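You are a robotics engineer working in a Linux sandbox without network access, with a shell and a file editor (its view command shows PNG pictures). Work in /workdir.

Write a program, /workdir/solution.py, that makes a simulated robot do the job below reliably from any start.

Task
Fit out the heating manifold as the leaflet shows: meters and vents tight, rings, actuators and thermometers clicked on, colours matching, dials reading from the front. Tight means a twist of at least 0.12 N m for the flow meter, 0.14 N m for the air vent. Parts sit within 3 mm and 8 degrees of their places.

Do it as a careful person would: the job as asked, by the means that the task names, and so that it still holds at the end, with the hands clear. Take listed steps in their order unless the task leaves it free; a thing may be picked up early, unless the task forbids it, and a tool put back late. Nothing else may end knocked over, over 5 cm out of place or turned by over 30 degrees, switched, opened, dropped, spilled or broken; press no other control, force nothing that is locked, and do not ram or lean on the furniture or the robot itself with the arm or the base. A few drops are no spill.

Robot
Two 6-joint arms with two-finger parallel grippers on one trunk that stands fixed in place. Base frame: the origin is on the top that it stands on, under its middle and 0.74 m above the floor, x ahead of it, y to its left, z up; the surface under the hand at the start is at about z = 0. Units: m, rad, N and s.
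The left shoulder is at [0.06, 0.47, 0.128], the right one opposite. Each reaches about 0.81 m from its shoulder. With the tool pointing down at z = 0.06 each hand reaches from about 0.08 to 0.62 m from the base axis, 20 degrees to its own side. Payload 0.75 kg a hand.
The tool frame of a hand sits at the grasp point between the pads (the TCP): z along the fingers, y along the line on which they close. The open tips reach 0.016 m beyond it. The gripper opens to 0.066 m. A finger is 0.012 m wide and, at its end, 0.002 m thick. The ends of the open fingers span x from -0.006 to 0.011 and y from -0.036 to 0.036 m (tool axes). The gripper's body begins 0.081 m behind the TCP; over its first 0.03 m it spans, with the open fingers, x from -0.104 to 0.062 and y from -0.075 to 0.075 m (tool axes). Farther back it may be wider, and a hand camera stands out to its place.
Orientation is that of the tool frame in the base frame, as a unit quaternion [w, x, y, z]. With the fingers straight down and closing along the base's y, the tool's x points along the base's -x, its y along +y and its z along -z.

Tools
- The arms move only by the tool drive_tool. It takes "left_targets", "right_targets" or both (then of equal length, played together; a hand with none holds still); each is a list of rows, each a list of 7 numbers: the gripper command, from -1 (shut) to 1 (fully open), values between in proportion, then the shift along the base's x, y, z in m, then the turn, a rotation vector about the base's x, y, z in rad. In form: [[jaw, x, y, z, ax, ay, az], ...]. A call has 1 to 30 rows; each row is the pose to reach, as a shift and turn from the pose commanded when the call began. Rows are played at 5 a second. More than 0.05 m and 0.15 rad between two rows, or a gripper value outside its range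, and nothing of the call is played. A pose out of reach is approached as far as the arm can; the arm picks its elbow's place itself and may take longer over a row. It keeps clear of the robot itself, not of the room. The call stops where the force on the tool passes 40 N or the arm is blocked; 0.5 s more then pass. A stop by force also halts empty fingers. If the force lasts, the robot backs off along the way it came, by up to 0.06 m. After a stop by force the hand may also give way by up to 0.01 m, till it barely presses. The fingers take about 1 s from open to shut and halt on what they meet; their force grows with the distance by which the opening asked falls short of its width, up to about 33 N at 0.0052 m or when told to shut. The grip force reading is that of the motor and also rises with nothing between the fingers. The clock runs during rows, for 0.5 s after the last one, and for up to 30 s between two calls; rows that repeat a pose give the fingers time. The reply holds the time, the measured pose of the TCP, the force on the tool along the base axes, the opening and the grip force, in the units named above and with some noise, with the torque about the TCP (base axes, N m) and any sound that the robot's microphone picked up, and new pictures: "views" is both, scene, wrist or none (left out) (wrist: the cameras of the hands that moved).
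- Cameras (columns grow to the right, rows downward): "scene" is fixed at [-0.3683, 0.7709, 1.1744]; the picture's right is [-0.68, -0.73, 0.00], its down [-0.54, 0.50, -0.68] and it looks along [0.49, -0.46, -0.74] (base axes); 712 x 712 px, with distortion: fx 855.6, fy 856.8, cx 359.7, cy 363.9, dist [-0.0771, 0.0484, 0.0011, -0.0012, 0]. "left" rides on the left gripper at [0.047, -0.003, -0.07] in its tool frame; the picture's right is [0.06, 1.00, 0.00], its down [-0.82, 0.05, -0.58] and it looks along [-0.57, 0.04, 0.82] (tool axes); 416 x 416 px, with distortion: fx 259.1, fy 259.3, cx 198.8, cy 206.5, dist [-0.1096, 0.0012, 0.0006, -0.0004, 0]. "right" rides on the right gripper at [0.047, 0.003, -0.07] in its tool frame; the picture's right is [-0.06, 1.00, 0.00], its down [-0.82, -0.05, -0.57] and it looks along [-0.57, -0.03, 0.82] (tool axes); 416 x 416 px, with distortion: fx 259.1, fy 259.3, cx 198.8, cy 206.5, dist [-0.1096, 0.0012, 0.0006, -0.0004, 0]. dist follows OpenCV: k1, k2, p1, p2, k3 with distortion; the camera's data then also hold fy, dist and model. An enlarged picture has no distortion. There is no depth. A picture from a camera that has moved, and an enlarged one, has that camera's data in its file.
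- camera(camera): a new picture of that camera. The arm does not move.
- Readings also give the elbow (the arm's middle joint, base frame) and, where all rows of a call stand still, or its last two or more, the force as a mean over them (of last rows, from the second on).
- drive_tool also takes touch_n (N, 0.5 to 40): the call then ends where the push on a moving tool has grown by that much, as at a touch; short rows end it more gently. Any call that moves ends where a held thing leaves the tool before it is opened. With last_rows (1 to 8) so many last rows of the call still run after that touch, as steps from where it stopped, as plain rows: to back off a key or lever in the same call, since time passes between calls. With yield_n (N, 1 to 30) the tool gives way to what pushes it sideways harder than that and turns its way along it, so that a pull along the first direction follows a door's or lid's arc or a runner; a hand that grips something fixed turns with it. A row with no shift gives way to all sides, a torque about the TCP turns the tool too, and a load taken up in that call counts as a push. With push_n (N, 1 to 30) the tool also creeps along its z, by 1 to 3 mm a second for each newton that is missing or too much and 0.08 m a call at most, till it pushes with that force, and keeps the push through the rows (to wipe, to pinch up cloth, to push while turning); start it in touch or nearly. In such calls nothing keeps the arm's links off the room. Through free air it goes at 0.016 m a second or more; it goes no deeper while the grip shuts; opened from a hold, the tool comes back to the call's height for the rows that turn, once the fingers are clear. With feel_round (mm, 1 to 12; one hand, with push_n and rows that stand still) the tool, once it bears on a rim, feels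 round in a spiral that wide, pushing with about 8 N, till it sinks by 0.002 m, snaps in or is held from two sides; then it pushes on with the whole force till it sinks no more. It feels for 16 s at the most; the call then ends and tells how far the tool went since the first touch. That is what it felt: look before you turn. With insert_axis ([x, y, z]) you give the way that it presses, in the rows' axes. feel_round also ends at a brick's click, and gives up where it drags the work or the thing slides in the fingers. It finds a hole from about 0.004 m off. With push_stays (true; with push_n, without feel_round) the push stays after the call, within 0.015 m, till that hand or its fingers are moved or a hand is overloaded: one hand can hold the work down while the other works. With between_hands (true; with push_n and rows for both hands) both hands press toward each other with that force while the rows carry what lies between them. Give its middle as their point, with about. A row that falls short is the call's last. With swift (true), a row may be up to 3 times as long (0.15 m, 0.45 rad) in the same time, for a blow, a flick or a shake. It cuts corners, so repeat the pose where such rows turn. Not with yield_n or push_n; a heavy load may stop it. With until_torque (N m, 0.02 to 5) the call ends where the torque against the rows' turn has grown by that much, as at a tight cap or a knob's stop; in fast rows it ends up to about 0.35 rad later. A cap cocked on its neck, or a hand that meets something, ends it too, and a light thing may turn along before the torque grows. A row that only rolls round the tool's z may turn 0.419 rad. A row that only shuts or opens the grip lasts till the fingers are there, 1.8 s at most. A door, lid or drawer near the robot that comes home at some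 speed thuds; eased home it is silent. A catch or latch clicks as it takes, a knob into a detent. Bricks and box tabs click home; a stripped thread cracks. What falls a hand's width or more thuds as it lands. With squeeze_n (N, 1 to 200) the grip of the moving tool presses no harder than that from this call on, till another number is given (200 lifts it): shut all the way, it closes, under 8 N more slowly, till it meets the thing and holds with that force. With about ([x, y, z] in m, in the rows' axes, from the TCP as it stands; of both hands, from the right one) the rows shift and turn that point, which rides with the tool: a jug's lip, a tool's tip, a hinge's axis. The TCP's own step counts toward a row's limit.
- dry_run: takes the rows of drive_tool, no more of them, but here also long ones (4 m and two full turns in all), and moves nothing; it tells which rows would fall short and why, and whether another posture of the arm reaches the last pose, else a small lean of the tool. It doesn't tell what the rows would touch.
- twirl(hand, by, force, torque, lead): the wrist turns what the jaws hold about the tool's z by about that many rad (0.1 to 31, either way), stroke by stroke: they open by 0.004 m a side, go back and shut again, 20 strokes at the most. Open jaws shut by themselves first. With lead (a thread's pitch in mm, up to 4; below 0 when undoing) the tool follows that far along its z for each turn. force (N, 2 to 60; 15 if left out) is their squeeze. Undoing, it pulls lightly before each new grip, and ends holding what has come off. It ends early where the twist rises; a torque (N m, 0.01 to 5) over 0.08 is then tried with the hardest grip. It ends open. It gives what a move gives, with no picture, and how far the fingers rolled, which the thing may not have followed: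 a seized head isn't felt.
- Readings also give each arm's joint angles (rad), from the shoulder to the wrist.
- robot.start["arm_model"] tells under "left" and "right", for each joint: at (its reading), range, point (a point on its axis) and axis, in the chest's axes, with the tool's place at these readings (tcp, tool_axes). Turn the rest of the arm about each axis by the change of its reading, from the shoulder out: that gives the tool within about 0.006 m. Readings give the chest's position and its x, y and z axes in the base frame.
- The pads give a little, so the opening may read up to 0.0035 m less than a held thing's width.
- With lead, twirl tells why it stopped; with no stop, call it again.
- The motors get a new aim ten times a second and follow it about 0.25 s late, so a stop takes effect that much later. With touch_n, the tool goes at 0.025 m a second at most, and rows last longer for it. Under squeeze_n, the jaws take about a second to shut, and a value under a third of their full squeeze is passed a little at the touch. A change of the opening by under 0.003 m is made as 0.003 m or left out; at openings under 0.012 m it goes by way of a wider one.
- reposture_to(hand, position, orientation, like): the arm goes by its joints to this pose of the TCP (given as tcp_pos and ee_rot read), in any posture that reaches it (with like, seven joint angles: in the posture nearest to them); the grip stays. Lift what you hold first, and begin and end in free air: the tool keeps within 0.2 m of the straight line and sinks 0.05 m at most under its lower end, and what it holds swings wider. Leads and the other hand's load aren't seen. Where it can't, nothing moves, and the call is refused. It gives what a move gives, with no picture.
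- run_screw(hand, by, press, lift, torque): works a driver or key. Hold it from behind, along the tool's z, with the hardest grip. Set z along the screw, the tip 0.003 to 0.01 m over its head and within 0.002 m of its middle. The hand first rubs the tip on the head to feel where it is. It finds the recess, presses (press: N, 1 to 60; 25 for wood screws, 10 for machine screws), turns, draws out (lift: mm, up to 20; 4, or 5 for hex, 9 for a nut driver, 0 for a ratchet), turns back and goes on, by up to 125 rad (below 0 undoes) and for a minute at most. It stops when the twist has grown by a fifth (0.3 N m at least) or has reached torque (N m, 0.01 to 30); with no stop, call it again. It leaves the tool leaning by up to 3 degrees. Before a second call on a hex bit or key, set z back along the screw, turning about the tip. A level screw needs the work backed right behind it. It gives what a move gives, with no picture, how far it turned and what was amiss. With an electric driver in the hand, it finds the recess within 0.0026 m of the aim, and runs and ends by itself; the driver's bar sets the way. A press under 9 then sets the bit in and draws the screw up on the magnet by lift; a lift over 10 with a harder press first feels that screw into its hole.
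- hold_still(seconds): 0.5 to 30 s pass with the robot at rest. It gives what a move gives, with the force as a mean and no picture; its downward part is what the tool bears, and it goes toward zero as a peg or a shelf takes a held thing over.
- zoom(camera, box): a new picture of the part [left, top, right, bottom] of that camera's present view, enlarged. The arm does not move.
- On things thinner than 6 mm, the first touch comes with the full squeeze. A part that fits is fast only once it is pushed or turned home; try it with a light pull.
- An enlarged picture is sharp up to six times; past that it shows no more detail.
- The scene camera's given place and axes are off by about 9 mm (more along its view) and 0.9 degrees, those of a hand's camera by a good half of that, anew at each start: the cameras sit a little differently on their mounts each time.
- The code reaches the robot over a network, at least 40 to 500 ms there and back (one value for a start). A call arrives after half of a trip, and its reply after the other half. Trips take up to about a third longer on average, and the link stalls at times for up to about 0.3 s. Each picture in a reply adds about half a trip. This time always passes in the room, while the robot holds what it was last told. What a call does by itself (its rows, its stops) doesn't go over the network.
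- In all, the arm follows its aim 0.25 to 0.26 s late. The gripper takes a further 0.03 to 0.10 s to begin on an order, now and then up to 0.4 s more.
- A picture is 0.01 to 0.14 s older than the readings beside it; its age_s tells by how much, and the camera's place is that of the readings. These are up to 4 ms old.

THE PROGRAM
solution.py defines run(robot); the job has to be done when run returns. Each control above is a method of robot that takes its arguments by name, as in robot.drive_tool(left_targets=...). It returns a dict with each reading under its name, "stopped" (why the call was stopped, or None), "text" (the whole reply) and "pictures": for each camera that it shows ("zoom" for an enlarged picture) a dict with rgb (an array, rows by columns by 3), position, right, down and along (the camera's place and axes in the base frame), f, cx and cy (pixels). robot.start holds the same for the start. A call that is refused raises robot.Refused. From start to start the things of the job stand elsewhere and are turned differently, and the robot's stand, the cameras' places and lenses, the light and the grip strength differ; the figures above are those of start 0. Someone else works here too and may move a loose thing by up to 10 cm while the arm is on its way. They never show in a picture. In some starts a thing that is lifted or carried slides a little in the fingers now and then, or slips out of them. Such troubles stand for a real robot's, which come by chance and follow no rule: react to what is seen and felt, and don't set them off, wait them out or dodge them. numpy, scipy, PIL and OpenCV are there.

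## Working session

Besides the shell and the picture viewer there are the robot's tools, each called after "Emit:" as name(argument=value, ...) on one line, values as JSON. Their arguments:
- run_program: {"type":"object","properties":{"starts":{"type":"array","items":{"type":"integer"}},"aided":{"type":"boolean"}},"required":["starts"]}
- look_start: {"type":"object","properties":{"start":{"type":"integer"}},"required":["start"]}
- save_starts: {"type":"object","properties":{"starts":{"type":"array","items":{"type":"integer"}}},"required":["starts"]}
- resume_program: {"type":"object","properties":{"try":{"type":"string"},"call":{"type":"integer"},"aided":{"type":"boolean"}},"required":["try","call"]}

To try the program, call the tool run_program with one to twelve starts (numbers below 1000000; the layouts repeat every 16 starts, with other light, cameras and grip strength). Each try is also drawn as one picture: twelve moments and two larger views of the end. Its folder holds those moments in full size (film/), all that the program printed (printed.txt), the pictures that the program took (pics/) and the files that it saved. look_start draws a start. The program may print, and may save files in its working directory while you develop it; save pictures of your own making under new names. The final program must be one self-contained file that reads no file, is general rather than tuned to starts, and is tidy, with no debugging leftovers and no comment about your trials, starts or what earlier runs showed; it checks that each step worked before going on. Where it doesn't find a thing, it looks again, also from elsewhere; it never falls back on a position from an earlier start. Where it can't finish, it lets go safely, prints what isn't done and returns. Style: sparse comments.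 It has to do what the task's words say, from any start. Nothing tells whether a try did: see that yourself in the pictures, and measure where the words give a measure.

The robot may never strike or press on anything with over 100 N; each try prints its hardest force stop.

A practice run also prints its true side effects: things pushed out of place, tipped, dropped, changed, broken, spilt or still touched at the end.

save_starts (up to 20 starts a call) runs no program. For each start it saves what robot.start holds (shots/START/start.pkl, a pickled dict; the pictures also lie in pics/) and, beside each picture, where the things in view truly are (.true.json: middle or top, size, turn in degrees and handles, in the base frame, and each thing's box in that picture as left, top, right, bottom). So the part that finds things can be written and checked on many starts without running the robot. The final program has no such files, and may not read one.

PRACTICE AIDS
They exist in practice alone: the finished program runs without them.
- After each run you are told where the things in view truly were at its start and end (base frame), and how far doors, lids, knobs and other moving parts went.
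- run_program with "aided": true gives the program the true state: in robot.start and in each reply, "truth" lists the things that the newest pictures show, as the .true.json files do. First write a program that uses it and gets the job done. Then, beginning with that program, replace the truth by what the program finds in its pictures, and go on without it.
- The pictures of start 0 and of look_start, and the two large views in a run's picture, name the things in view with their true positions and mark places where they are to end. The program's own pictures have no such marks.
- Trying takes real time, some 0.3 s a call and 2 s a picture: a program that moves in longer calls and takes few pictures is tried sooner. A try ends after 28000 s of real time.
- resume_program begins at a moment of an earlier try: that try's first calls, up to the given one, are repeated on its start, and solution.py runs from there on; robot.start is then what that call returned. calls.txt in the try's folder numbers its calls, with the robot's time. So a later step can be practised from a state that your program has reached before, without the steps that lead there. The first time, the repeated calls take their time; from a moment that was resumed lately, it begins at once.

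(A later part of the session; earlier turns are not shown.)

```bash
cd /workdir; cat src/d_arm.py
```

```text
# ---------------------------------------------------------------- the arms

JOINTS = (0, 1, 3, 4, 5, 6)
OPEN = 0.066
# Prior of the calibration: joint offsets, camera mount (shift, turn), base (shift, turn).
CALIBRATION = np.r_[0.015, 0.012, 0.015, 0.055, 0.04, 0.055, [0.005] * 3, [0.007] * 3,
                    0.03, 0.03, 0.005, 0.004, 0.004, 0.012]
BAND = np.array([0.0042, 0.002, 0.003, 0.0015, 0.001, 0.005])
STIFFNESS = np.array([60, 265, 227, 20, 70, 20])
READING_NOISE = np.r_[[0.00025] * 3, [0.0012] * 3]
# The robot may refuse to bring these points of a hand nearer to the foot of its arm.
HAND_POINTS, FOOT_DISTANCES = np.array([(-3, 0, -17), (-12, 0, -107)]) * MM, np.array([175, 209]) * MM


class Mishap(Exception):
    """Something did not go as planned; the step has to look again."""


def floats(values):
    return [float(v) for v in values]


def about(point, v):
    R = rot(v)
    return Pose(point - R @ point, R)


class Chain:
    """Kinematics of one arm as its motors see it."""

    def __init__(self, model, chest):
        self.axes, self.points, whole = [], [], Pose(chest)
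        for j in JOINTS:
            axis, point = np.array(model["axis"][j]), np.array(model["point"][j])
            self.axes.append(whole.R @ unit(axis))
            self.points.append(whole(point))
            whole = whole * about(point, -unit(axis) * model["at"][j])
        self.tool = whole * Pose(model["tcp"], np.array(model["tool_axes"]).T)
        self.tool.R = rot(rotvec(self.tool.R))
        self.limits = np.array([model["range"][j] for j in JOINTS])
        self.shoulder, self.elbow, self.wrist = self.points[1], self.points[2], self.points[4]
        self.upper, self.fore = norm(self.elbow - self.shoulder), norm(self.wrist - self.elbow)
        self.wrist_in_tool = self.tool.inv()(self.wrist)

    def forward(self, q):
        """The tool's pose, and each joint's axis and a point on it."""
        whole, axes, points = Pose(), [], []
        for axis, point, angle in zip(self.axes, self.points, q):
            axes.append(whole.R @ axis)
            points.append(whole(point))
            whole = whole * about(point, axis * angle)
        return whole * self.tool, np.array(axes), np.array(points)

    def pose(self, q):
        return self.forward(q)[0]

    def jacobian(self, q, point=None):
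        tool, axes, points = self.forward(q)
        return np.r_[np.cross(axes, (tool.p if point is None else point) - points).T, axes.T]

    def inverse(self, pose, polish=2):
        """Elbow-up joint angles for a pose, and how far the wrist is from full stretch."""
        def elevation(v):
            return np.arctan2(v[2], v[0])

        to = pose(self.wrist_in_tool) - self.shoulder
        slack = self.upper + self.fore - norm(to)
        span = np.clip(norm(to), 0.05, self.upper + self.fore - 1e-4)
        upper = np.arctan2(to[2], np.hypot(*to[:2])) + np.arccos(
            (self.upper ** 2 + span ** 2 - self.fore ** 2) / (2 * self.upper * span))
        bend = np.arccos((span ** 2 - self.upper ** 2 - self.fore ** 2) / (2 * self.upper * self.fore))
        q = np.zeros(6)
        q[0] = np.arctan2(to[1], to[0]) * self.axes[0][2]
        q[1] = elevation(self.elbow - self.shoulder) - upper
        q[2] = wrap(elevation(self.wrist - self.elbow) - (upper - bend) - q[1])
        rest = self.pose(q).R.T @ pose.R
        roll, pitch = self.tool.R.T @ self.axes[3], self.tool.R.T @ self.axes[4]
        frame = np.c_[roll, pitch, np.cross(roll, pitch)]
        q[3:] = Rotation.from_matrix(frame.T @ rest @ frame).as_euler("XYX")
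        q[5] *= np.sign(self.axes[3] @ self.axes[5])
        for _ in range(polish if slack > 0.002 else 0):
            q += np.linalg.lstsq(self.jacobian(q), pose.minus(self.pose(q)), rcond=1e-3)[0]
        return q, slack


class Arm:
    """An arm that learns from its camera where its hand truly is, and allows for its joints' friction."""

    def __init__(self, robot, name):
        self.robot, self.name = robot, name
        self.chain = Chain(robot.start["arm_model"][name], robot.start["chest position"])
        self.forget()
        self.lean = np.zeros(6)
        self.jaw = 1.0
        self.held = self.hold = None
        self.target = None
        self.sounds = ""
        self.read(robot.start)
        self.aim = self.reading.R
        self.mount = self.reading.inv() * View(robot.start["pictures"][name]).given

    def read(self, reply):
        w, x, y, z = reply[self.name + "_ee_rot"]
        self.reading = Pose(reply[self.name + "_tcp_pos"], Rotation.from_quat([x, y, z, w]).as_matrix())
        self.q = self.chain.inverse(self.reading)[0]
        self.width = reply[self.name + "_gripper_width"]
        self.force = np.array(reply[self.name + "_ft_force"])
        self.torque = np.array(reply[self.name + "_ft_torque"])
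        self.sounds += str(reply.get("heard") or "")

    # ---- where the hand truly is

    def forget(self):
        self.error, self.error_covariance = np.zeros(18), np.diag(CALIBRATION ** 2)
        self.sightings, self.local = [], np.zeros(3)

    def base(self):
        return Pose(self.error[12:15] + self.local) * about(self.chain.shoulder, self.error[15:])

    @property
    def shoulder(self):
        return self.chain.shoulder + self.error[12:15]

    def true_pose(self, q):
        return self.base() * self.chain.pose(q + self.error[:6])

    @property
    def pose(self):
        return self.true_pose(self.q)

    @property
    def true_mount(self):
        return self.mount.moved(self.error[6:9], self.error[9:12])

    def joints_for(self, pose, polish=2):
        q, slack = self.chain.inverse(self.base().inv() * pose, polish)
        return q - self.error[:6], slack

    def allows(self, q):
        inside = np.all((q > self.chain.limits[:, 0] + 0.05) & (q < self.chain.limits[:, 1] - 0.05))
        return inside and abs(q[3]) < 1.5 and q[4] > 0.25

    def cramp(self, tool):
        return np.max(FOOT_DISTANCES - np.linalg.norm(tool(HAND_POINTS) - self.shoulder * (1, 1, 0), axis=1))

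    def reaches(self, pose, spare=0.007):
        q, slack = self.joints_for(pose, 0)
        return slack > spare and self.allows(q)

    def within_reach(self, pose):
        """The pose, with the fingers swung outwards as far as the arm needs to get there."""
        sideways = unit(np.cross(pose.p - self.shoulder, EZ))
        for angle in np.arange(0, 1.0, 0.01):
            swung = pose.moved(0, sideways * angle)
            if norm(swung(self.chain.wrist_in_tool) - self.shoulder) < self.chain.upper + self.chain.fore - 0.004:
                if swung.p[2] < 0.06 or self.joints_for(swung, 0)[0][4] < self.chain.limits[4, 1] - 0.04:
                    break
        return swung

    def camera_model(self, q):
        """The camera's pose and its derivative by the calibration; for q None, in the tool's frame."""
        slope = np.zeros((6, 18))
        if q is None:
            slope[:, 6:12] = np.eye(6)
            return self.true_mount, slope
        tool = self.true_pose(q)
        camera = tool * self.true_mount
        slope[:, :6] = self.chain.jacobian(q + self.error[:6], self.base().inv()(camera.p))
        slope[:, 6:12] = np.kron(np.eye(2), tool.R)
        slope[:, 12:] = np.eye(6)
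        slope[:3, 15:] = np.cross(np.eye(3), camera.p - self.chain.shoulder).T
        return camera, slope

    def calibrate(self, q, camera, covariance):
        self.sightings.append((q, camera, np.linalg.inv(covariance)))
        if len(self.sightings) > 50:
            del self.sightings[20]
        for _ in range(4 if len(self.sightings) < 12 else 1):
            normal = np.diag(CALIBRATION ** -2)
            pull = -normal @ self.error
            for q, seen, information in self.sightings:
                expected, slope = self.camera_model(q)
                miss = seen.minus(expected)
                weight = information / (1 + (miss @ information @ miss / 40 if len(self.sightings) > 8 else 0))
                normal = normal + slope.T @ weight @ slope
                pull = pull + slope.T @ weight @ miss
            self.error_covariance = np.linalg.inv(normal)
            self.error = self.error + self.error_covariance @ pull

    def fingers(self, tool=None):
        tool = self.pose if tool is None else tool
        return [(FINGERS[side], tool * Pose(side * EY * self.width / 2)) for side in (-1, 1)]

    def look(self):
        """A picture, taken again if the hand had not come to rest."""
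        for _ in range(3):
            reply = self.robot.camera(camera=self.name)
            self.sounds += str(reply.get("heard") or "")
            view = View(reply["pictures"][self.name])
            before, self.reading = self.reading, view.given * self.mount.inv()
            if norm(self.reading.minus(before) / READING_NOISE) < 2.5:
                break
        view.q = self.q = self.chain.inverse(self.reading)[0]
        view.pose = self.camera_model(view.q)[0]
        return view

    def sight(self, view, bodies, chosen, on_hand=False, focus=None):
        """Fits bodies of known place and learns from it; what error is left at the focus is allowed for locally."""
        q, self.local = None if on_hand else view.q, np.zeros(3)
        view.pose, slope = self.camera_model(q)
        noise = np.diag(READING_NOISE ** 2) * (0.2 if on_hand else 1)
        prior = slope @ self.error_covariance @ slope.T + 9 * noise
        fit = Fit(view, bodies, chosen, view.pose.p, np.linalg.cholesky(prior).T)
        spread = np.sqrt(np.trace(prior[:3, :3])) / 0.15 + np.sqrt(np.trace(prior[3:, 3:]))
        if spread > 0.03:
            fit.search((12, 8, 4) if spread > 0.06 else (5,), 9000 if spread > 0.06 else 600)
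        fit.refine((4, 3, 2, 1.5) if spread > 0.03 else (3, 1.5, 1.5))
        seen = fit.motion().inv() * view.pose
        good = fit.count > (40 if on_hand else 90) and fit.share > 0.5
        if good:
            information = np.linalg.inv(fit.covariance) - 0.999 * np.eye(6)
            unbiased = np.linalg.solve(information, np.linalg.solve(fit.covariance, fit.x))
            covariance = fit.freedom.T @ np.linalg.inv(information) @ fit.freedom
            self.calibrate(q, fit.motion(unbiased).inv() * view.pose, 3 * covariance + noise)
            if focus is not None:
                self.local = np.clip(0.7 * (focus - (self.camera_model(q)[0] * seen.inv())(focus)), -0.002, 0.002)
        view.pose = self.camera_model(view.q)[0]
        return good

    # ---- moving

    def lag(self, q, lean):
        """How far the joints' aim lies beyond where they come to rest."""
        _, axes, points = self.chain.forward(q)
        lever = np.cross(axes, points[5] - points)[:, 2]
        return lean * (BAND + np.abs(lever) * (0, 0.018, 0.012, 0, 0, 0)) + lever * (0, 0.035, 0.03, 0, 0, 0)

    def present_aim(self):
        """The joints' aim: known from the last move if the hand bears on something, else from where it rests."""
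        return self.q + self.lag(self.q, self.lean) if self.target is None else self.target

    def send(self, rows, target):
        rows = [[self.jaw] + floats(row) for row in rows]
        reply = self.robot.drive_tool(**{self.name + "_targets": rows})
        self.read(reply)
        stopped = reply["stopped"] or ""
        last = re.search(r"in row (\d+)", stopped)
        if "measured one" in stopped:
            self.aim, self.target, self.lean = self.reading.R, self.q, np.zeros(6)
        else:
            self.aim = rot(rows[min(int(last[1]), len(rows)) - 1 if last else -1][4:]) @ self.aim
            self.target = None if stopped else target
        return stopped

    def play(self, aims, jaw=None, bearing=False):
        """Sends the rows for a list of joint aims."""
        self.jaw = self.jaw if jaw is None else float(np.clip(2 * jaw / OPEN - 1, -1, 1))
        miss = rotvec(self.aim @ self.chain.pose(aims[0]).R.T)
        offset = np.r_[0, 0, 0, np.linalg.lstsq(self.chain.jacobian(aims[0])[3:, 3:], miss, rcond=0.05)[0]]
        poses = [self.chain.pose(aims[0] + offset)]
        for before, q in zip(aims, aims[1:]):
            step = self.chain.pose(q + offset).minus(poses[-1])
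            count = int(max(norm(step[:3]) / 0.047, norm(step[3:]) / 0.14)) + 1
            poses += [self.chain.pose(between + offset) for between in np.linspace(before, q, count + 1)[1:]]
        stopped = ""
        while len(poses) > 1 and not stopped:
            rows = []
            for pose in poses[1:31]:
                row = pose.minus(poses[0])
                if rows and norm(row[3:]) > 2.6:
                    break
                rows.append(row)
            poses = poses[len(rows):]
            stopped = self.send(rows, aims[-1] if bearing else None)
        if stopped and not bearing:
            raise Mishap(stopped)

    def roll(self, by):
        """Turns the last joint alone, clockwise as seen from the wrist; returns the twist that it meets."""
        count, sense = int(abs(by) / 0.415) + 1, np.sign(self.chain.axes[5] @ self.chain.tool.axis)
        rows = [np.r_[0, 0, 0, self.aim[:, 2] * by * (k + 1) / count] for k in range(count)]
        self.lean[5] = sense * np.sign(by)
        stopped = self.send(rows, self.present_aim() + sense * by * np.eye(6)[5])
        if stopped:
            raise Mishap(stopped)
        return -self.torque @ self.reading.axis

    def anchor(self):
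        """Tells the arm outright where it is, so that the way in which the tool is aimed is known."""
        aim = self.chain.pose(self.q + self.lag(self.q, 0))
        x, y, z, w = Rotation.from_matrix(aim.R).as_quat()
        self.read(self.robot.reposture_to(hand=self.name, position=floats(aim.p), orientation=floats([w, x, y, z]),
                                          like=floats(np.insert(self.q, 2, 0))))
        self.aim, self.target, self.lean = aim.R, None, np.zeros(6)

    def way(self, corners, start=None, step=0.01):
        """Joint angles along a way from corner to corner (true poses) that bends round the shoulder."""
        way, centre = [self.q if start is None else start], self.shoulder * (1, 1, 0)
        for corner in corners:
            first, last = way[-1], self.joints_for(self.within_reach(corner))[0]
            begin = self.true_pose(first)
            a, b = begin.p - centre, corner.p - centre
            turn = heading(b) - heading(a)
            b, axis = rot(-EZ * turn) @ b, rot(-EZ * turn) @ corner.axis
            count = int(max(norm(corner.p - begin.p), abs(last[5] - first[5]) / 10, norm(axis - begin.axis) / 3) / step)
            for t in np.arange(1, count + 1) / (count + 1):
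                bent = Pose(a + t * (b - a), rot(t * swing(begin.axis, axis)) @ begin.R)
                q = self.joints_for(self.within_reach(Pose(centre, rot(EZ * t * turn)) * bent), 0)[0]
                q[5] = first[5] + t * (last[5] - first[5])
                way.append(q)
            way.append(last)
        return np.array(way)

    def permits(self, tool, opening):
        """Whether the robot would let the hand come down to a pose, which it won't close to its own body."""
        if self.cramp(tool) < -0.025 and norm(self.base().inv()(tool.p)[:2]) > 0.22:
            return True
        deeper = tool.moved(0.002 * (unit(self.shoulder - tool.p) - EZ))
        way = self.way([self.pose.moved(EZ * 0.1), tool.moved(EZ * 0.15), deeper], step=0.03)
        origin = Pose(self.chain.pose(self.present_aim()).p, self.aim)
        rows = [[2 * opening / OPEN - 1] + floats(self.chain.pose(way[k]).minus(origin))
                for k in np.linspace(1, len(way) - 1, 14).round().astype(int)]
        reply = self.robot.dry_run(**{self.name + "_targets": rows})
        return not re.search(r"14 \(row \d+: the arm would meet", reply["text"])

    def follow(self, corners, speed=0.04, jaw=None, bearing=False):
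        """Goes along the corners at so many metres a row, easing out at the end."""
        way = self.way(corners)
        steps = [self.chain.pose(b).minus(self.chain.pose(a)) for a, b in zip(way, way[1:])]
        cost = np.r_[0, np.cumsum([max(norm(s[:3]) / speed, norm(s[3:]) / 0.125, 1e-6) for s in steps])]
        marks, rate = [cost[-1]], min(0.004 / speed, 0.5)
        while marks[-1] > 1e-9:
            marks.append(max(marks[-1] - min(rate, 0.35 + 0.5 * marks[-1]), 0))
            rate = min(2 * rate, 1)
        stops = np.array([np.interp(marks[::-1], cost, way[:, j]) for j in range(6)]).T
        aims = [self.present_aim()]
        for before, q in zip(stops, stops[1:]):
            self.lean = np.clip(self.lean + (q - before) / 0.001, -1, 1)
            aims.append(q + self.lag(q, self.lean))
        self.play(aims, jaw, bearing)

    def nudge(self, goal):
        """A short move in which each joint that has to turn is taken through its dead band."""
        aims = [self.present_aim()]
        wanted = self.joints_for(goal)[0] - self.q
        turns = np.abs(wanted) > (0.0005, 0.0006, 0.0007, 0.0015, 0.0015, 0.006)
        wanted, self.lean = wanted * turns, np.where(turns, np.sign(wanted), self.lean)
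        step = self.chain.jacobian(self.q) @ wanted
        count = int(max(norm(step[:3]) / 0.006, norm(step[3:]) / 0.05)) + 1
        aims += [q + self.lag(q, self.lean) for q in np.linspace(self.q, self.q + wanted, count + 1)[1:]]
        self.play(aims + aims[-1:])

    def settle(self, goal, tolerance, point=(0, 0, TIP), tries=3):
        """Nudges until a point that rides with the tool is where the goal puts it; returns the miss."""
        goal = self.within_reach(goal)
        for left in range(tries, -1, -1):
            miss = norm((goal(point) - self.pose(point)) * (1, 1, 0.5))
            if not left or miss < tolerance and norm(goal.minus(self.pose)[3:]) < 0.02:
                return miss
            self.nudge(goal)

    def bear(self, goal, force=0.0):
        """Aims at a pose near by and bears straight down there, whatever holds the hand back."""
        q = self.joints_for(goal)[0]
        loaded = q - force * self.chain.jacobian(q)[2] / STIFFNESS
        first = self.present_aim()
        self.lean = np.clip((loaded - self.q) / 0.005, -1, 1)
        last = loaded + self.lag(q, self.lean)
        count = int(norm(self.chain.pose(last).p - self.chain.pose(first).p) / 0.006) + 1
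        self.play([*np.linspace(first, last, count + 1), last], bearing=True)

    def grip(self, opening):
        self.play([self.present_aim()] * 2, opening, self.target is not None)


def hand_pose(p, yaw, tilt=0.0):
    """Fingers down; yaw is the way the camera looks, and tilt swings the fingers that way."""
    return Pose(p, rot(EZ * yaw) @ rot(-EY * tilt) @ DOWN)
```

```bash
cd /workdir; cat src/c_models.py; cat dev/harness.py; cat exp/all.py exp/drop.py; cat build.py
```

```text
# ---------------------------------------------------------------- the things (sizes in mm)

ROW = 42.5
STATIONS = (82.5, 27.5, -27.5, -82.5)
WELL_Y, VENT_Y = 140, -138
PITCH = 2 * MM
ROOMS = ("yellow", "green", "orange", "purple")


def manifold_solids(rooms=ROOMS):
    """Origin on the table between the bars; x towards the supply bar, y towards the ball valves."""
    solids = [box("plate", -97.5, 77.5, -179.8, 210.2, 0, 4)]
    for y, colour in zip(STATIONS, rooms):
        solids += [
            box(colour, -94.3, -76.6, y - 22.9, y + 22.9, 4, 4.2),
            Lathe("brass", [(12.1, 58), (12.1, 69.3), (11.3, 70.1), (0, 70.1)], (ROW, y)),
            prism("brass", polygon(16.3, 6, (-ROW, y)), 58, 61),
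            Lathe("brass", [(12.9, 61), (12.9, 72.3), (11.4, 73.8), (5, 73.8), (5, 78), (1.5, 79),
                            (1.5, 84), (0, 84)], (-ROW, y))]
        solids += [prism("brass", polygon(10.2, 6, (x, y)), 8.5, 25) for x in (-ROW, ROW)]
    for x, colour in ((-ROW, "blue"), (ROW, "red")):
        section = [(x + a * u, 41.5 + b * v) for a in (-1, 1) for b in (-1, 1)
                   for u, v in ((17.5, 14.5), (15.5, 16.5))]
        solids += [
            prism("steel", section, -159, 164, False, (0, 2, 1)),
            Lathe("brass", [(11.4, 58), (11.4, 69.2), (10.6, 70), (0, 70)], (x, VENT_Y)),
            Lathe("brass", [(8.6, 58), (8.6, 81.8), (8, 82.4), (0, 82.4)], (x, WELL_Y)),
            box(colour, x - 19.3, x + 19.3, 181.6, 192.9, 65.5, 70.9),
            prism("brass", polygon(14.2, 6, (x, 42.3)), -167.7, -159, order=(0, 2, 1)),
            prism("brass", polygon(14.6, 8, (x, 42.3)), 164, 204.8, order=(0, 2, 1))]
        solids += [box("black", x - 19.3, x + 19.3, y - 7, y + 7, 4, 25) for y in (-111.2, 113)]
    return solids


TRAY = [box("tray", -55, 55, -105, 105, 0, 28)]
TRAY_TOP = 28 * MM
SLOTS = [np.array([x, 53 * (k - 1.5), 0]) * MM for x in (-30, 30) for k in range(4)]
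EASEL = [prism("plate", [(0, 2), (3, 1), (151, 257), (148, 258)], -213, 213, order=(0, 2, 1)),
         box("plate", 0, 192, -213, 213, 0, 2)]
EASEL_BULK = [prism("black", [(-3, 0), (148, 260), (195, 0)], -215, 215, False, (0, 2, 1))]
TRUNK = [prism("black", polygon(56, 12), 0, 90, False), prism("black", polygon(30, 8), 90, 900, False)]
ARM_BASE = [prism("black", polygon(108, 8, phase=np.pi / 8), 0, 14, False),
            prism("black", polygon(68, 12), 14, 175, False)]


class Kind:
    """A sort of part, upright on its origin.

    grip is the height of the fingertips and width their distance. Its marks are the stuffs by which it is
    spotted, with their heights. stem is how deep it stands in the tray, and tilts are the ways in which
    it can rest on the table. rim, entered and seat are the heights of its origin on the manifold where it
    meets its place, where it stops sliding in, and where it ends. A push fit is pressed with the fingers
    at the distance press.
    """

    def __init__(self, name, solids, count, marks, tilts, height, grip, width, rim, entered, seat, stem=0, press=0):
        self.name, self.solids, self.count, self.tilts = name, solids, count, np.radians(tilts)
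        self.marks = [(STUFF.index(stuff), z * MM) for stuff, z in marks.items()]
        self.height, self.grip, self.width = height * MM, grip * MM, width * MM
        self.rim, self.entered, self.seat = rim * MM, entered * MM, seat * MM
        self.stem, self.press = stem * MM, press * MM
        self.threaded, self.dial = bool(stem and not press), bool(stem and press)
        self.corners = np.concatenate([solid.corners for solid in solids])
        self.radius = np.hypot(self.height, self.width) / 2
        self.side = self.tilts[self.tilts > 0][0]
        self.top = self.corners[np.hypot(*self.corners[:, :2].T) > self.press / 2, 2].max()

    def resting(self, R, level=0.0):
        """The height of its origin when it rests on a level, turned that way."""
        return level - (self.corners @ R[2]).min()


def hoop(outer, inner, bore, radius, low, high):
    return [Lathe(outer, [(bore, low), (radius, low), (radius, high), (bore, high)]),
            Lathe(inner, [(bore, high), (bore, low)])]


METER = Kind("flow meter", [
    Lathe("bronze", [(0, 0), (7.5, 0), (7.5, 10)]),
    Lathe("black", [(7.5, 10), (12.3, 10), (12.3, 23.8), (7.05, 23.8)]),
    Lathe("glass", [(7.05, 23.8), (7.05, 62), (5, 64), (0, 64)])],
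    4, {"black": 19}, (0, 94), height=64, grip=14, width=25, rim=70, entered=66, seat=60, stem=10)
VENT = Kind("air vent", [
    Lathe("bronze", [(0, 0), (7, 0), (7, 10), (11.3, 10), (11.3, 15.4), (13.6, 15.9), (13.9, 49.5), (13.3, 50.5),
                     (4.1, 50.5)]),
    Lathe("black", [(4.1, 50.5), (4.1, 58), (0, 58)])],
    2, {"bronze": 36}, (0, 90), height=58, grip=30, width=28, rim=70, entered=64, seat=60, stem=10)
COLLAR = Kind("lock collar", hoop("red", "wine", 7.8, 12.2, 0.7, 11.5),
              4, {"red": 8}, (0, 90), height=12, grip=3, width=25, rim=124, entered=84, seat=84)
RING = Kind("adapter ring", hoop("grey", "black", 13.7, 17.6, 0.7, 11),
            4, {"grey": 9}, (0, 90), height=12, grip=3, width=35, rim=74, entered=64, seat=62, press=29)
ACTUATORS = {colour: Kind(colour + " actuator", [
    Lathe("white", [(7, 8), (18.5, 8), (18.5, 0), (21, 0), (21, 42)]), Lathe("grey", [(7, 8), (0, 8)]),
    Lathe(colour, [(21, 42), (21, 46.6), (17.5, 50), (8, 50)]), Lathe("white", [(8, 50), (8, 51.6), (0, 51.6)])],
    1, {colour: 47, "white": 14}, (0, 90, 180), height=52, grip=28, width=42, rim=74, entered=68, seat=66, press=24)
    for colour in ROOMS}
THERMOMETERS = {colour: Kind(colour + " thermometer", [
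    Lathe("steel", [(0, 0), (3, 0), (3, 21)]), Lathe("dial", [(17.3, 33.8), (0, 33.8)]),
    Lathe(colour, [(3, 21), (19.4, 21), (19.4, 32.8), (18.4, 33.8), (17.3, 33.8)])],
    1, {colour: 28}, (52, 90, 180), height=34, grip=24, width=39, rim=82.4, entered=74, seat=61.4, stem=21, press=32)
    for colour in ("red", "blue")}
KINDS = [METER, VENT, COLLAR, RING, *ACTUATORS.values(), *THERMOMETERS.values()]


def dial_print():
    """The print on a dial at ten pixels to the mm, with the top of its scale up."""
    def at(radius, degrees):
        return np.round(180 + 10 * radius * (rot(EZ * np.radians(degrees)) @ -EY)[:2]).astype(int)

    face, font = np.zeros((360, 360), np.uint8), cv2.FONT_HERSHEY_SIMPLEX
    for degrees in range(-120, 121, 15):
        cv2.line(face, at(14.3 if degrees % 60 else 13.2, degrees), at(16.3, degrees), 255, 4)
    for text, degrees, size in [(str(40 + d // 3), d, 1.4) for d in range(-120, 121, 60)] + [("'C", 180, 2.2)]:
        width, height = cv2.getTextSize(text, font, size, 1)[0]
        cv2.putText(face, text, at(9.5, degrees) + (-width // 2, height // 2), font, size, 255, int(3 * size))
    cv2.line(face, at(0, 0), at(15, -60), 255, 7)
    return cv2.GaussianBlur(face.astype(np.float32), (0, 0), 4)


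DIAL_PRINT = dial_print()


def finger_solids(side):
    """One finger in the tool's axes, measured from its tip's inner face."""
    tip = [(8.7, 0, 16.9), (-1.5, 0, 16.8), (-27.4, 7.15, -55), (18.5, 6.4, -36), (18.9, 24.5, -36),
           (-20.6, 24.5, -36)]
    knuckle = [(x, y, z) for y in (5, 34) for x, z in ((19, -35), (27, -42), (31, -54), (31, -75), (-30, -75),
                                                        (-29, -55))]
    return [Hull("black", np.array(tip) * (1, side, 1)), Hull("black", np.array(knuckle) * (1, side, 1), False)]


TIP = 16.5 * MM
FINGERS = {side: finger_solids(side) for side in (-1, 1)}
FINGER_SKIN = np.concatenate([skin(solid, spacing * MM) for solid, spacing in zip(
    FINGERS[1] + [box("black", -6, 11, 0, 3, 8, 16.5)], (9, 12, 6))])
PALM_SKIN = np.concatenate([skin(box("black", -104, 62, -75, 75, -86, -81), 13 * MM),
                            skin(box("black", -104, 62, -75, 75, -150, -110), 45 * MM),
                            skin(box("black", 30, 62, -20, 20, -81, -62), 14 * MM)])


def hand_skin(opening):
    finger = FINGER_SKIN + EY * opening / 2
    return np.r_[finger, finger * (1, -1, 1), PALM_SKIN]
import os, sys, io, traceback, functools
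class Rec:
    """Records every call; keeps pictures as png."""
    def __init__(s,robot,n0=0):
        s._r=robot; s.start=robot.start; s.Refused=robot.Refused; s.n=n0; s.calls=[]; s.t=robot.start.get('t',0); s.truth=robot.start.get('truth'); s.npic=0
    def __getattr__(s,name):
        if name.startswith('_'): raise AttributeError(name)
        def call(**kw):
            s.n+=1
            try: r=getattr(s._r,name)(**kw)
            except s.Refused as e:
                s.calls.append((s.n,name,kw,('refused',str(e)))); log('REFUSED',name,e); raise
            s.t=r.get('t',s.t)
            if r.get('truth'): s.truth=r['truth']
            s.calls.append((s.n,name,kw,{k:v for k,v in r.items() if k not in('pictures','arm_model')})); s.last=r
            for p in (r.get('pictures') or {}).values(): p['call']=s.n; s.npic+=1
            if r.get('stopped'): log('STOPPED:',r['stopped'])
            if r.get('heard'): log('HEARD',r['heard'])
            return r
        return call
REC=None; SUMMARY=[]; T0=time.time(); LOGF=None
def log(*a):
    line=(f'[{REC.n} {REC.t:.0f}s] ' if REC else '')+' '.join(str(x) for x in a)
    if LOGF: LOGF.write(line+'\n'); LOGF.flush()
    else: print(line)
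def pack(r):
    r=dict(r)
    if r.get('pictures'):
        r['pictures']={k:{**p,'rgb':cv2.imencode('.png',np.asarray(p['rgb']),[cv2.IMWRITE_PNG_COMPRESSION,1])[1]} for k,p in r['pictures'].items()}
    return r
def unpack(r):
    r=dict(r)
    if r.get('pictures'): r['pictures']={k:{**p,'rgb':cv2.imdecode(p['rgb'],1)} for k,p in r['pictures'].items()}
    return r
def _consts():
    c={'kind:'+k.name:k for k in KINDS}
    c.update({n:globals()[n] for n in ('TRAY','EASEL','TRUNK','ARM_BASE')}); c.update({f'finger{s}':f for s,f in FINGERS.items()}); return c
class _P(pickle.Pickler):
    def __init__(s,h): super().__init__(h); s.ids={id(v):k for k,v in _consts().items()}
    def persistent_id(s,o):
        if isinstance(o,Rec) or type(o).__name__=='Replay': return 'robot'
        if isinstance(o,type) and globals().get(o.__name__) is o: return 'class:'+o.__name__
        return s.ids.get(id(o))
def dump(o,f):
    with open(f,'wb') as h: _P(h).dump(o)
def load(f,robot=None):
    c=_consts()
    class _U(pickle.Unpickler):
        def persistent_load(s,i): return robot if i=='robot' else c[i] if i in c else globals()[i[6:]]
    return _U(open(f,'rb')).load()
def _vget(s):
    d={k:v for k,v in s.__dict__.items() if k not in('image','tones','rgb','blocked')}
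    d['png']=cv2.imencode('.png',s.rgb,[cv2.IMWRITE_PNG_COMPRESSION,3])[1]; return d
def _vset(s,d):
    s.__dict__.update(d)
    if 'png' in d:
        s.rgb=cv2.imdecode(s.__dict__.pop('png'),1); s.image=s.rgb.astype(np.float32); s.blocked=np.zeros(s.rgb.shape[:2],bool)
        s.tones=balanced(s.image)
View.__getstate__=_vget; View.__setstate__=_vset
_vinit=View.__init__
def _v2(s,p): _vinit(s,p); s.call=p.get('call',0)
View.__init__=_v2
def P6(d): return np.round(d*U,1)
def mm(p): return np.round(np.asarray(p)*1000,1)
def wrapm(cls,name,before=None,after=None):
    f=getattr(cls,name) if isinstance(cls,type) else cls[name]
    @functools.wraps(f)
    def g(*a,**k):
        if before: before(*a,**k)
        t=time.process_time(); r=f(*a,**k); CPU[name]=CPU.get(name,0)+time.process_time()-t
        if after: after(r,*a,**k)
        return r
    setattr(cls,name,g) if isinstance(cls,type) else cls.__setitem__(name,g)
CPU={}
def tdesc(t): return f'{t.kind.name}@{mm(t.pose.p)} tilt {np.degrees(np.arccos(np.clip(t.pose.axis[2],-1,1))):.0f}'
def hdesc(a,p): return f'{a.name[0].upper()} {mm(p.p)} yaw {np.degrees(p.yaw-np.pi)%360:.0f} tilt {np.degrees(np.arccos(np.clip(-p.axis[2],-1,1))):.0f} q {a.joints_for(p)[0].round(2)}'
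def tru(thing,arm=None):
    T=REC.truth; T=T.get('things') if isinstance(T,dict) else T
    arm=arm or JOB[0].active
    if not T or arm is None: return ''
    key=thing.kind.name.split()[-1]; c=[(arm.base()(t['centre'])-thing.middle,t) for t in T if key in t['name'] and 'centre' in t]
    if not c: return ''
    d,t=min(c,key=lambda x:norm(x[0]))
    return f"TRUE{mm(d)} tilt {t.get('tilt')} z {t['centre'][2]}" if norm(d)<0.3 else ''
JOB=[None]; COUNT=[]
def instrument():
    os.makedirs('v',exist_ok=True)
    def ck(job,site,*a):
        dump(job,f'ck_{REC.n}.pkl'); log('=====',site.name,f'real {time.time()-T0:.0f}')
    wrapm(Job,'fit',ck,lambda r,job,site: (log('done' if site.done else 'NOT DONE',site.name),site.done or SUMMARY.append('NOT DONE '+site.name)))
    def step(job,f,*a):
        if f.__name__ in('fetch','deliver','fasten'): dump(job,f'ck_{REC.n}.pkl'); log('--',f.__name__)
    wrapm(Job,'attempt',step)
    wrapm(Job,'recover',lambda job,arm: (log('MISHAP','w',mm(arm.width),hdesc(arm,arm.pose)),COUNT.append(1)))
    LAST=[None]; mi=Mishap.__init__
    def m2(s,*a): mi(s,*a); LAST[0]=a
    Mishap.__init__=m2
    wrapm(Job,'choose',None,lambda r,*a: log('choose',tdesc(r[2]),hdesc(r[0],r[1])))
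    wrapm(Job,'search',lambda job,kinds,*a: log('search',[(k.name,job.world.missing(k)) for k in kinds if job.world.missing(k)]),
          lambda r,job,kinds,*a: log('searched, missing',[(k.name,job.world.missing(k)) for k in kinds if job.world.missing(k)]))
    S={}
    def s0(w,view,hand):
        S['t']=list(w.things); dump((w,view,hand),f'v/{view.call}.pkl')
    def s1(r,w,view,hand):
        for t in S['t']:
            if t not in w.things: log('   gone',tdesc(t),'view',view.call)
        for t in w.things:
            if t not in S['t']: log('   found',tdesc(t),'view',view.call,f'range {t.range:.2f}')
    wrapm(World,'lose',lambda w,t: log('   lose',tdesc(t)))
    wrapm(World,'survey',s0,s1); wrapm(World,'guesses'); wrapm(globals(),'route'); wrapm(globals(),'lookout'); wrapm(Arm,'way')
    wrapm(World,'find_furniture',None,lambda r,w,v,d: (log('furniture',round(w.easel_proof),[(mm(p.p)[:2],round(p.yaw,2)) for _,p in w.furniture()]),dump(v,'v/scene.pkl')))
    wrapm(World,'read_dial',None,lambda r,*a: log('   dial',r if r is None else round(np.degrees(r),1)))
    wrapm(World,'check_site',lambda w,view,site,hand: dump((w,view,hand,w.sites.index(site)),f'v/{view.call}s.pkl'),lambda r,w,v,site,hand: log('   site',r,site.thing and mm(site.thing.pose.p[2]),FITS[-1],tru(site.thing)))
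    def sg0(a,view,*x,**k): S['cam']=a.camera_model(view.q)[0]
    def sg1(r,a,view,*x,**k):
        if not r or len(a.sightings)<9 or norm(view.pose.p-S['cam'].p)>0.001: log('   sight',r,FITS[-1],'cam change',P6(view.pose.minus(S['cam'])),'local',mm(a.local))
    wrapm(Arm,'sight',sg0,sg1)
    FITS=[]
    wrapm(Fit,'refine',None,lambda r,f,*a,**k: FITS.append(f'{f.count}/{f.share:.2f}') or FITS.__delitem__(slice(0,-5)))
    def h0(job,a,view): S['hold']=a.hold; dump((job.world,view,a),f'v/{view.call}h.pkl')
    wrapm(Job,'check_hold',h0,lambda r,job,a,view: log('   hold',FITS[-2:],'change',P6(a.hold.minus(S['hold'])),'slant',round(np.degrees(slant(a.hold)),1),'w',mm(a.width),tru(a.held,a)))
    def st0(a,*x,**k): S['n']=REC.n
    wrapm(Arm,'settle',st0,lambda r,a,goal,tol,*x: log('   settle',mm(r),'of',mm(tol),'in',REC.n-S['n']))
    def b1(r,a,goal,force=0,**k):
        log('   bear',force,'miss',mm(a.pose.p-goal.p),'F',a.force,('origin z %.1f'%((a.pose*a.hold).p[2]*1000)) if a.held else '')
    wrapm(Arm,'bear',None,b1)
    TW=[]
    wrapm(Arm,'roll',None,lambda r,a,by: TW.append(('%d' if by>.2 else '(%d)')%round(r*100)) if by>0 else None)
    def g1(r,a,o):
        if o==0: log('   shut',mm(a.width))
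        elif TW: log('   twists',*TW,'z',mm(a.pose.p[2])); TW.clear()
    wrapm(Arm,'grip',None,g1)
    def pm(r,a,tool,op):
        if REC.calls and REC.calls[-1][1]=='dry_run' and S.get('dry')!=REC.n: S['dry']=REC.n; log('   permits',r,'cramp',mm(a.cramp(tool)),hdesc(a,tool),str(REC.calls[-1][3].get('text'))[:110])
    wrapm(Arm,'permits',None,pm)
    wrapm(Job,'set_down',lambda job,a,goal: log('   set down',mm(goal.p),hdesc(a,goal*a.hold.inv())))
    wrapm(Job,'insert',lambda job,a,site,goal: log('   insert',mm(goal.p),hdesc(a,goal*a.hold.inv())))
def devrun(robot,main,ck=None):
    global REC,LOGF
    REC=Rec(robot,int(ck.split('_')[-1][:-4]) if ck else 0); LOGF=open('log.txt','w'); instrument()
    globals()['print']=lambda *a,**k: log('PRINT',*a) if not k else __import__('builtins').print(*a,**k)
    try:
        JOB[0]=load(ck,REC) if ck else Job(REC); main(JOB[0])
    except Exception: traceback.print_exc(file=sys.stdout); traceback.print_exc(file=LOGF)
    finally:
        pickle.dump((pack(robot.start),REC.calls),open('calls.pkl','wb'))
        log('cpu',{k:round(v) for k,v in CPU.items()})
        print(f'calls {REC.n} pics {REC.npic} sim {REC.t:.0f}s real {time.time()-T0:.0f}s cpu {time.process_time():.0f}s mishaps {len(COUNT)}',*SUMMARY,file=sys.stdout)
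def run(robot): devrun(robot,Job.run)
def drops(job):
    rng=np.random.default_rng(int(job.arms[0].reading.p[0]*1e6)); S={'due':False}
    fit,travel,play=Job.fit,Job.travel,Arm.play
    def fit2(self,site): S['due']=not site.mishaps and rng.random()<0.5; return fit(self,site)
    def travel2(self,arm,goal,opening=None):
        S['cut']=bool(arm.held and S['due'])
        try: return travel(self,arm,goal,opening)
        finally: S['cut']=False
    def play2(self,aims,jaw=None,bearing=False):
        if not (S.get('cut') and self.held): return play(self,aims,jaw,bearing)
        S['cut']=S['due']=False
        k=max(2,int(len(aims)*rng.uniform(0,1)**1.5*0.9)); play(self,aims[:k])
        log('DROP',tdesc(Thing(self.held.kind,self.pose*self.hold)),k,len(aims))
        self.grip(self.width+0.012); self.grip(0); raise Mishap('test drop')
    Job.fit,Job.travel,Arm.play=fit2,travel2,play2
    job.run()
def run(robot): devrun(robot,drops)
#!/usr/bin/env python
"""build.py [exp/foo.py] : dev build;  build.py --final : plain concatenation"""
import sys,glob
src=''.join(open(f).read() for f in sorted(glob.glob('/workdir/src/[a-z]_*.py')))
if '--final' not in sys.argv:
    src+='\n\n'+open('/workdir/dev/sheet.py').read().split("if __name__")[0]+open('/workdir/dev/devutil.py').read()+'\n'+open('/workdir/dev/harness.py').read()
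    for f in sys.argv[1:]: src+='\n\n'+open(f).read()
compile(src,'solution.py','exec')
open('/workdir/solution.py','w').write(src); print(len(src.splitlines()),'lines')
```

```bash
cd /workdir; cat dev/lg; grep -nE "collar" runs/034_start1009/log.txt | grep -E "found|gone|lose|choose|search|PRINT|=====" | cut -c1-220 | head -60; echo; ls runs/034_start1009 | grep -v "^ck_" ; for r in 020_start1 027_start1; do echo == $r; grep -E "collar" runs/$r/log.txt | grep -E "found|gone|lose|choose|PRINT" | cut -c1-220 | head -20; done
```

```text
#!/bin/bash
# lg run a b : log lines of calls a..b
awk -v a=$2 -v b=$3 '{n=substr($1,2)+0} n>=a&&n<=b' /workdir/runs/$1/log.txt | grep -v -E "${4:-settle|sight}" | cut -c1-${5:-165}
21:[38 73s]    found lock collar@[142.  -69.   -0.7] tilt 0 view 7 range 0.41
28:[38 73s]    found lock collar@[198.6 199.7  -0.7] tilt 0 view 25 range 0.38
29:[38 73s] search [('flow meter', 2), ('air vent', 2), ('lock collar', 2), ('yellow actuator', 1), ('orange actuator', 1), ('purple actuator', 1)]
32:[43 88s]    found lock collar@[155.1 343.4  -0.7] tilt 0 view 43 range 0.30
43:[62 130s]    found lock collar@[176.6 435.9  -0.7] tilt 0 view 62 range 0.27
401:[859 1027s] ===== lock collar for purple real 1032
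405:[861 1027s] choose lock collar@[142.4 -70.8  -0.7] tilt 0 R [143.  -68.4  18.8] yaw 75 tilt 0 q [1.35 0.42 1.69 0.06 1.04 0.06]
420:[882 1054s] ===== lock collar for orange real 1061
423:[883 1054s] choose lock collar@[199.  199.   -0.7] tilt 0 L [200.3 196.8  18.8] yaw 300 tilt 0 q [ 1.06  0.03  2.31 -0.03  0.81  0.03]
444:[910 1083s] choose lock collar@[139.7   0.3  -0.5] tilt 0 R [139.4   0.3  20.4] yaw 165 tilt 11 q [ 1.31  0.62  1.35  0.27  1.19 -1.64]
460:[934 1126s] ===== lock collar for green real 1134
463:[935 1126s] choose lock collar@[155.1 343.4  -0.7] tilt 0 L [158.3 340.1  18.8] yaw 315 tilt 11 q [ 0.8  -0.26  2.65 -0.04  0.96  0.03]
479:[959 1164s] ===== lock collar for yellow real 1173
481:[959 1164s]    lose lock collar@[176.8 436.8  -0.6] tilt 0
482:[959 1164s] PRINT Trying again after: no lock collar can be taken
486:[962 1168s] search [('lock collar', 1)]
488:[966 1178s]    found lock collar@[176.2 436.7  -0.7] tilt 0 view 966 range 0.28
490:[966 1178s]    lose lock collar@[176.2 436.7  -0.7] tilt 0
491:[966 1178s] PRINT Trying again after: no lock collar can be taken
495:[969 1182s] search [('lock collar', 1)]
517:[1080 1420s] searched, missing [('lock collar', 1)]
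518:[1080 1420s] PRINT Trying again after: no lock collar can be taken
522:[1083 1424s] search [('lock collar', 1)]
544:[1201 1691s] searched, missing [('lock collar', 1)]
545:[1201 1691s] PRINT Trying again after: no lock collar can be taken
549:[1204 1695s] search [('lock collar', 1)]
571:[1322 1961s] searched, missing [('lock collar', 1)]
572:[1322 1961s] PRINT Trying again after: no lock collar can be taken
576:[1325 1965s] search [('lock collar', 1)]
599:[1431 2213s] searched, missing [('lock collar', 1)]
600:[1431 2213s] PRINT Trying again after: no lock collar can be taken
604:[1434 2217s] search [('lock collar', 1)]
625:[1538 2447s] searched, missing [('lock collar', 1)]
626:[1538 2447s] PRINT Trying again after: no lock collar can be taken
630:[1541 2450s] search [('lock collar', 1)]
651:[1648 2688s] searched, missing [('lock collar', 1)]
652:[1648 2688s] PRINT Trying again after: no lock collar can be taken
656:[1651 2692s] search [('lock collar', 1)]
677:[1754 2932s] searched, missing [('lock collar', 1)]
678:[1754 2932s] PRINT Trying again after: no lock collar can be taken
682:[1757 2935s] search [('lock collar', 1)]
704:[1860 3177s] searched, missing [('lock collar', 1)]
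705:[1860 3177s] PRINT Trying again after: no lock collar can be taken
709:[1863 3180s] search [('lock collar', 1)]
732:[1967 3412s] searched, missing [('lock collar', 1)]
733:[1967 3412s] PRINT Trying again after: no lock collar can be taken
737:[1970 3416s] search [('lock collar', 1)]
758:[2076 3664s] searched, missing [('lock collar', 1)]
759:[2076 3664s] PRINT Trying again after: no lock collar can be taken
972:[2302 4009s] ===== lock collar for yellow real 3365
974:[2302 4009s] search [('lock collar', 1)]
976:[2305 4015s]    found lock collar@[176.4 436.9  -0.7] tilt 0 view 2305 range 0.29
978:[2305 4015s]    lose lock collar@[176.4 436.9  -0.7] tilt 0
979:[2305 4015s] PRINT Trying again after: no lock collar can be taken
983:[2308 4019s] search [('lock collar', 1)]
985:[2311 4020s]    found lock collar@[176.5 437.   -0.7] tilt 0 view 2311 range 0.29
987:[2311 4020s]    lose lock collar@[176.5 437.   -0.7] tilt 0
988:[2311 4020s] PRINT Trying again after: no lock collar can be taken
992:[2314 4024s] search [('lock collar', 1)]
1013:[2425 4267s] searched, missing [('lock collar', 1)]

calls.pkl
calls.txt
film
film.png
log.txt
pics
printed.txt
solution.py
v
== 020_start1
[43 76s]    found lock collar@[125.2 -57.2  -0.7] tilt 0 view 7 range 0.40
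[43 76s]    found lock collar@[127.5 -70.5  12.2] tilt 90 view 14 range 0.40
[43 76s]    found lock collar@[125.  -59.6  -0.7] tilt 0 view 25 range 0.41
[43 76s]    found lock collar@[183.1 210.1  -0.7] tilt 0 view 28 range 0.38
[63 146s]    found lock collar@[132.4 -48.7  12.2] tilt 90 view 63 range 0.35
[76 177s]    found lock collar@[124.8 -58.3  -0.7] tilt 0 view 76 range 0.32
[89 204s]    found lock collar@[135.2 -66.8  12.2] tilt 90 view 89 range 0.31
[109 256s]    found lock collar@[125.6 -59.2  -0.7] tilt 0 view 109 range 0.25
== 027_start1
[43 75s]    found lock collar@[125.4 -58.8  -0.7] tilt 0 view 8 range 0.40
[43 75s]    found lock collar@[183.  209.9  -0.7] tilt 0 view 29 range 0.38
[54 110s]    found lock collar@[162.  446.9  -0.7] tilt 0 view 54 range 0.26
[54 110s]    found lock collar@[140.7 352.8  -0.7] tilt 0 view 54 range 0.26
[783 998s] choose lock collar@[125.6 -59.8  -0.6] tilt 0 R [126.2 -57.3  18.9] yaw 75 tilt 0 q [1.35 0.43 1.68 0.06 1.04 0.06]
[804 1026s] choose lock collar@[182.8 209.3  -0.7] tilt 0 L [184.1 207.1  18.8] yaw 300 tilt 0 q [ 1.06  0.03  2.31 -0.03  0.81  0.03]
[820 1057s] choose lock collar@[118.9  19.1  -0. ] tilt 0 R [121.4  19.1  19.5] yaw 0 tilt 0 q [1.39 0.65 1.28 0.06 1.22 1.41]
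[844 1097s] choose lock collar@[140.7 352.8  -0.7] tilt 0 L [142.4 351.   18.8] yaw 315 tilt 0 q [ 0.8  -0.44  2.77 -0.03  0.81  0.03]
[869 1137s] choose lock collar@[162.5 447.4  -0.6] tilt 0 L [167.1 447.4  18.9] yaw 0 tilt 11 q [ 0.04 -0.32  2.71 -0.03  0.97  0.06]
```

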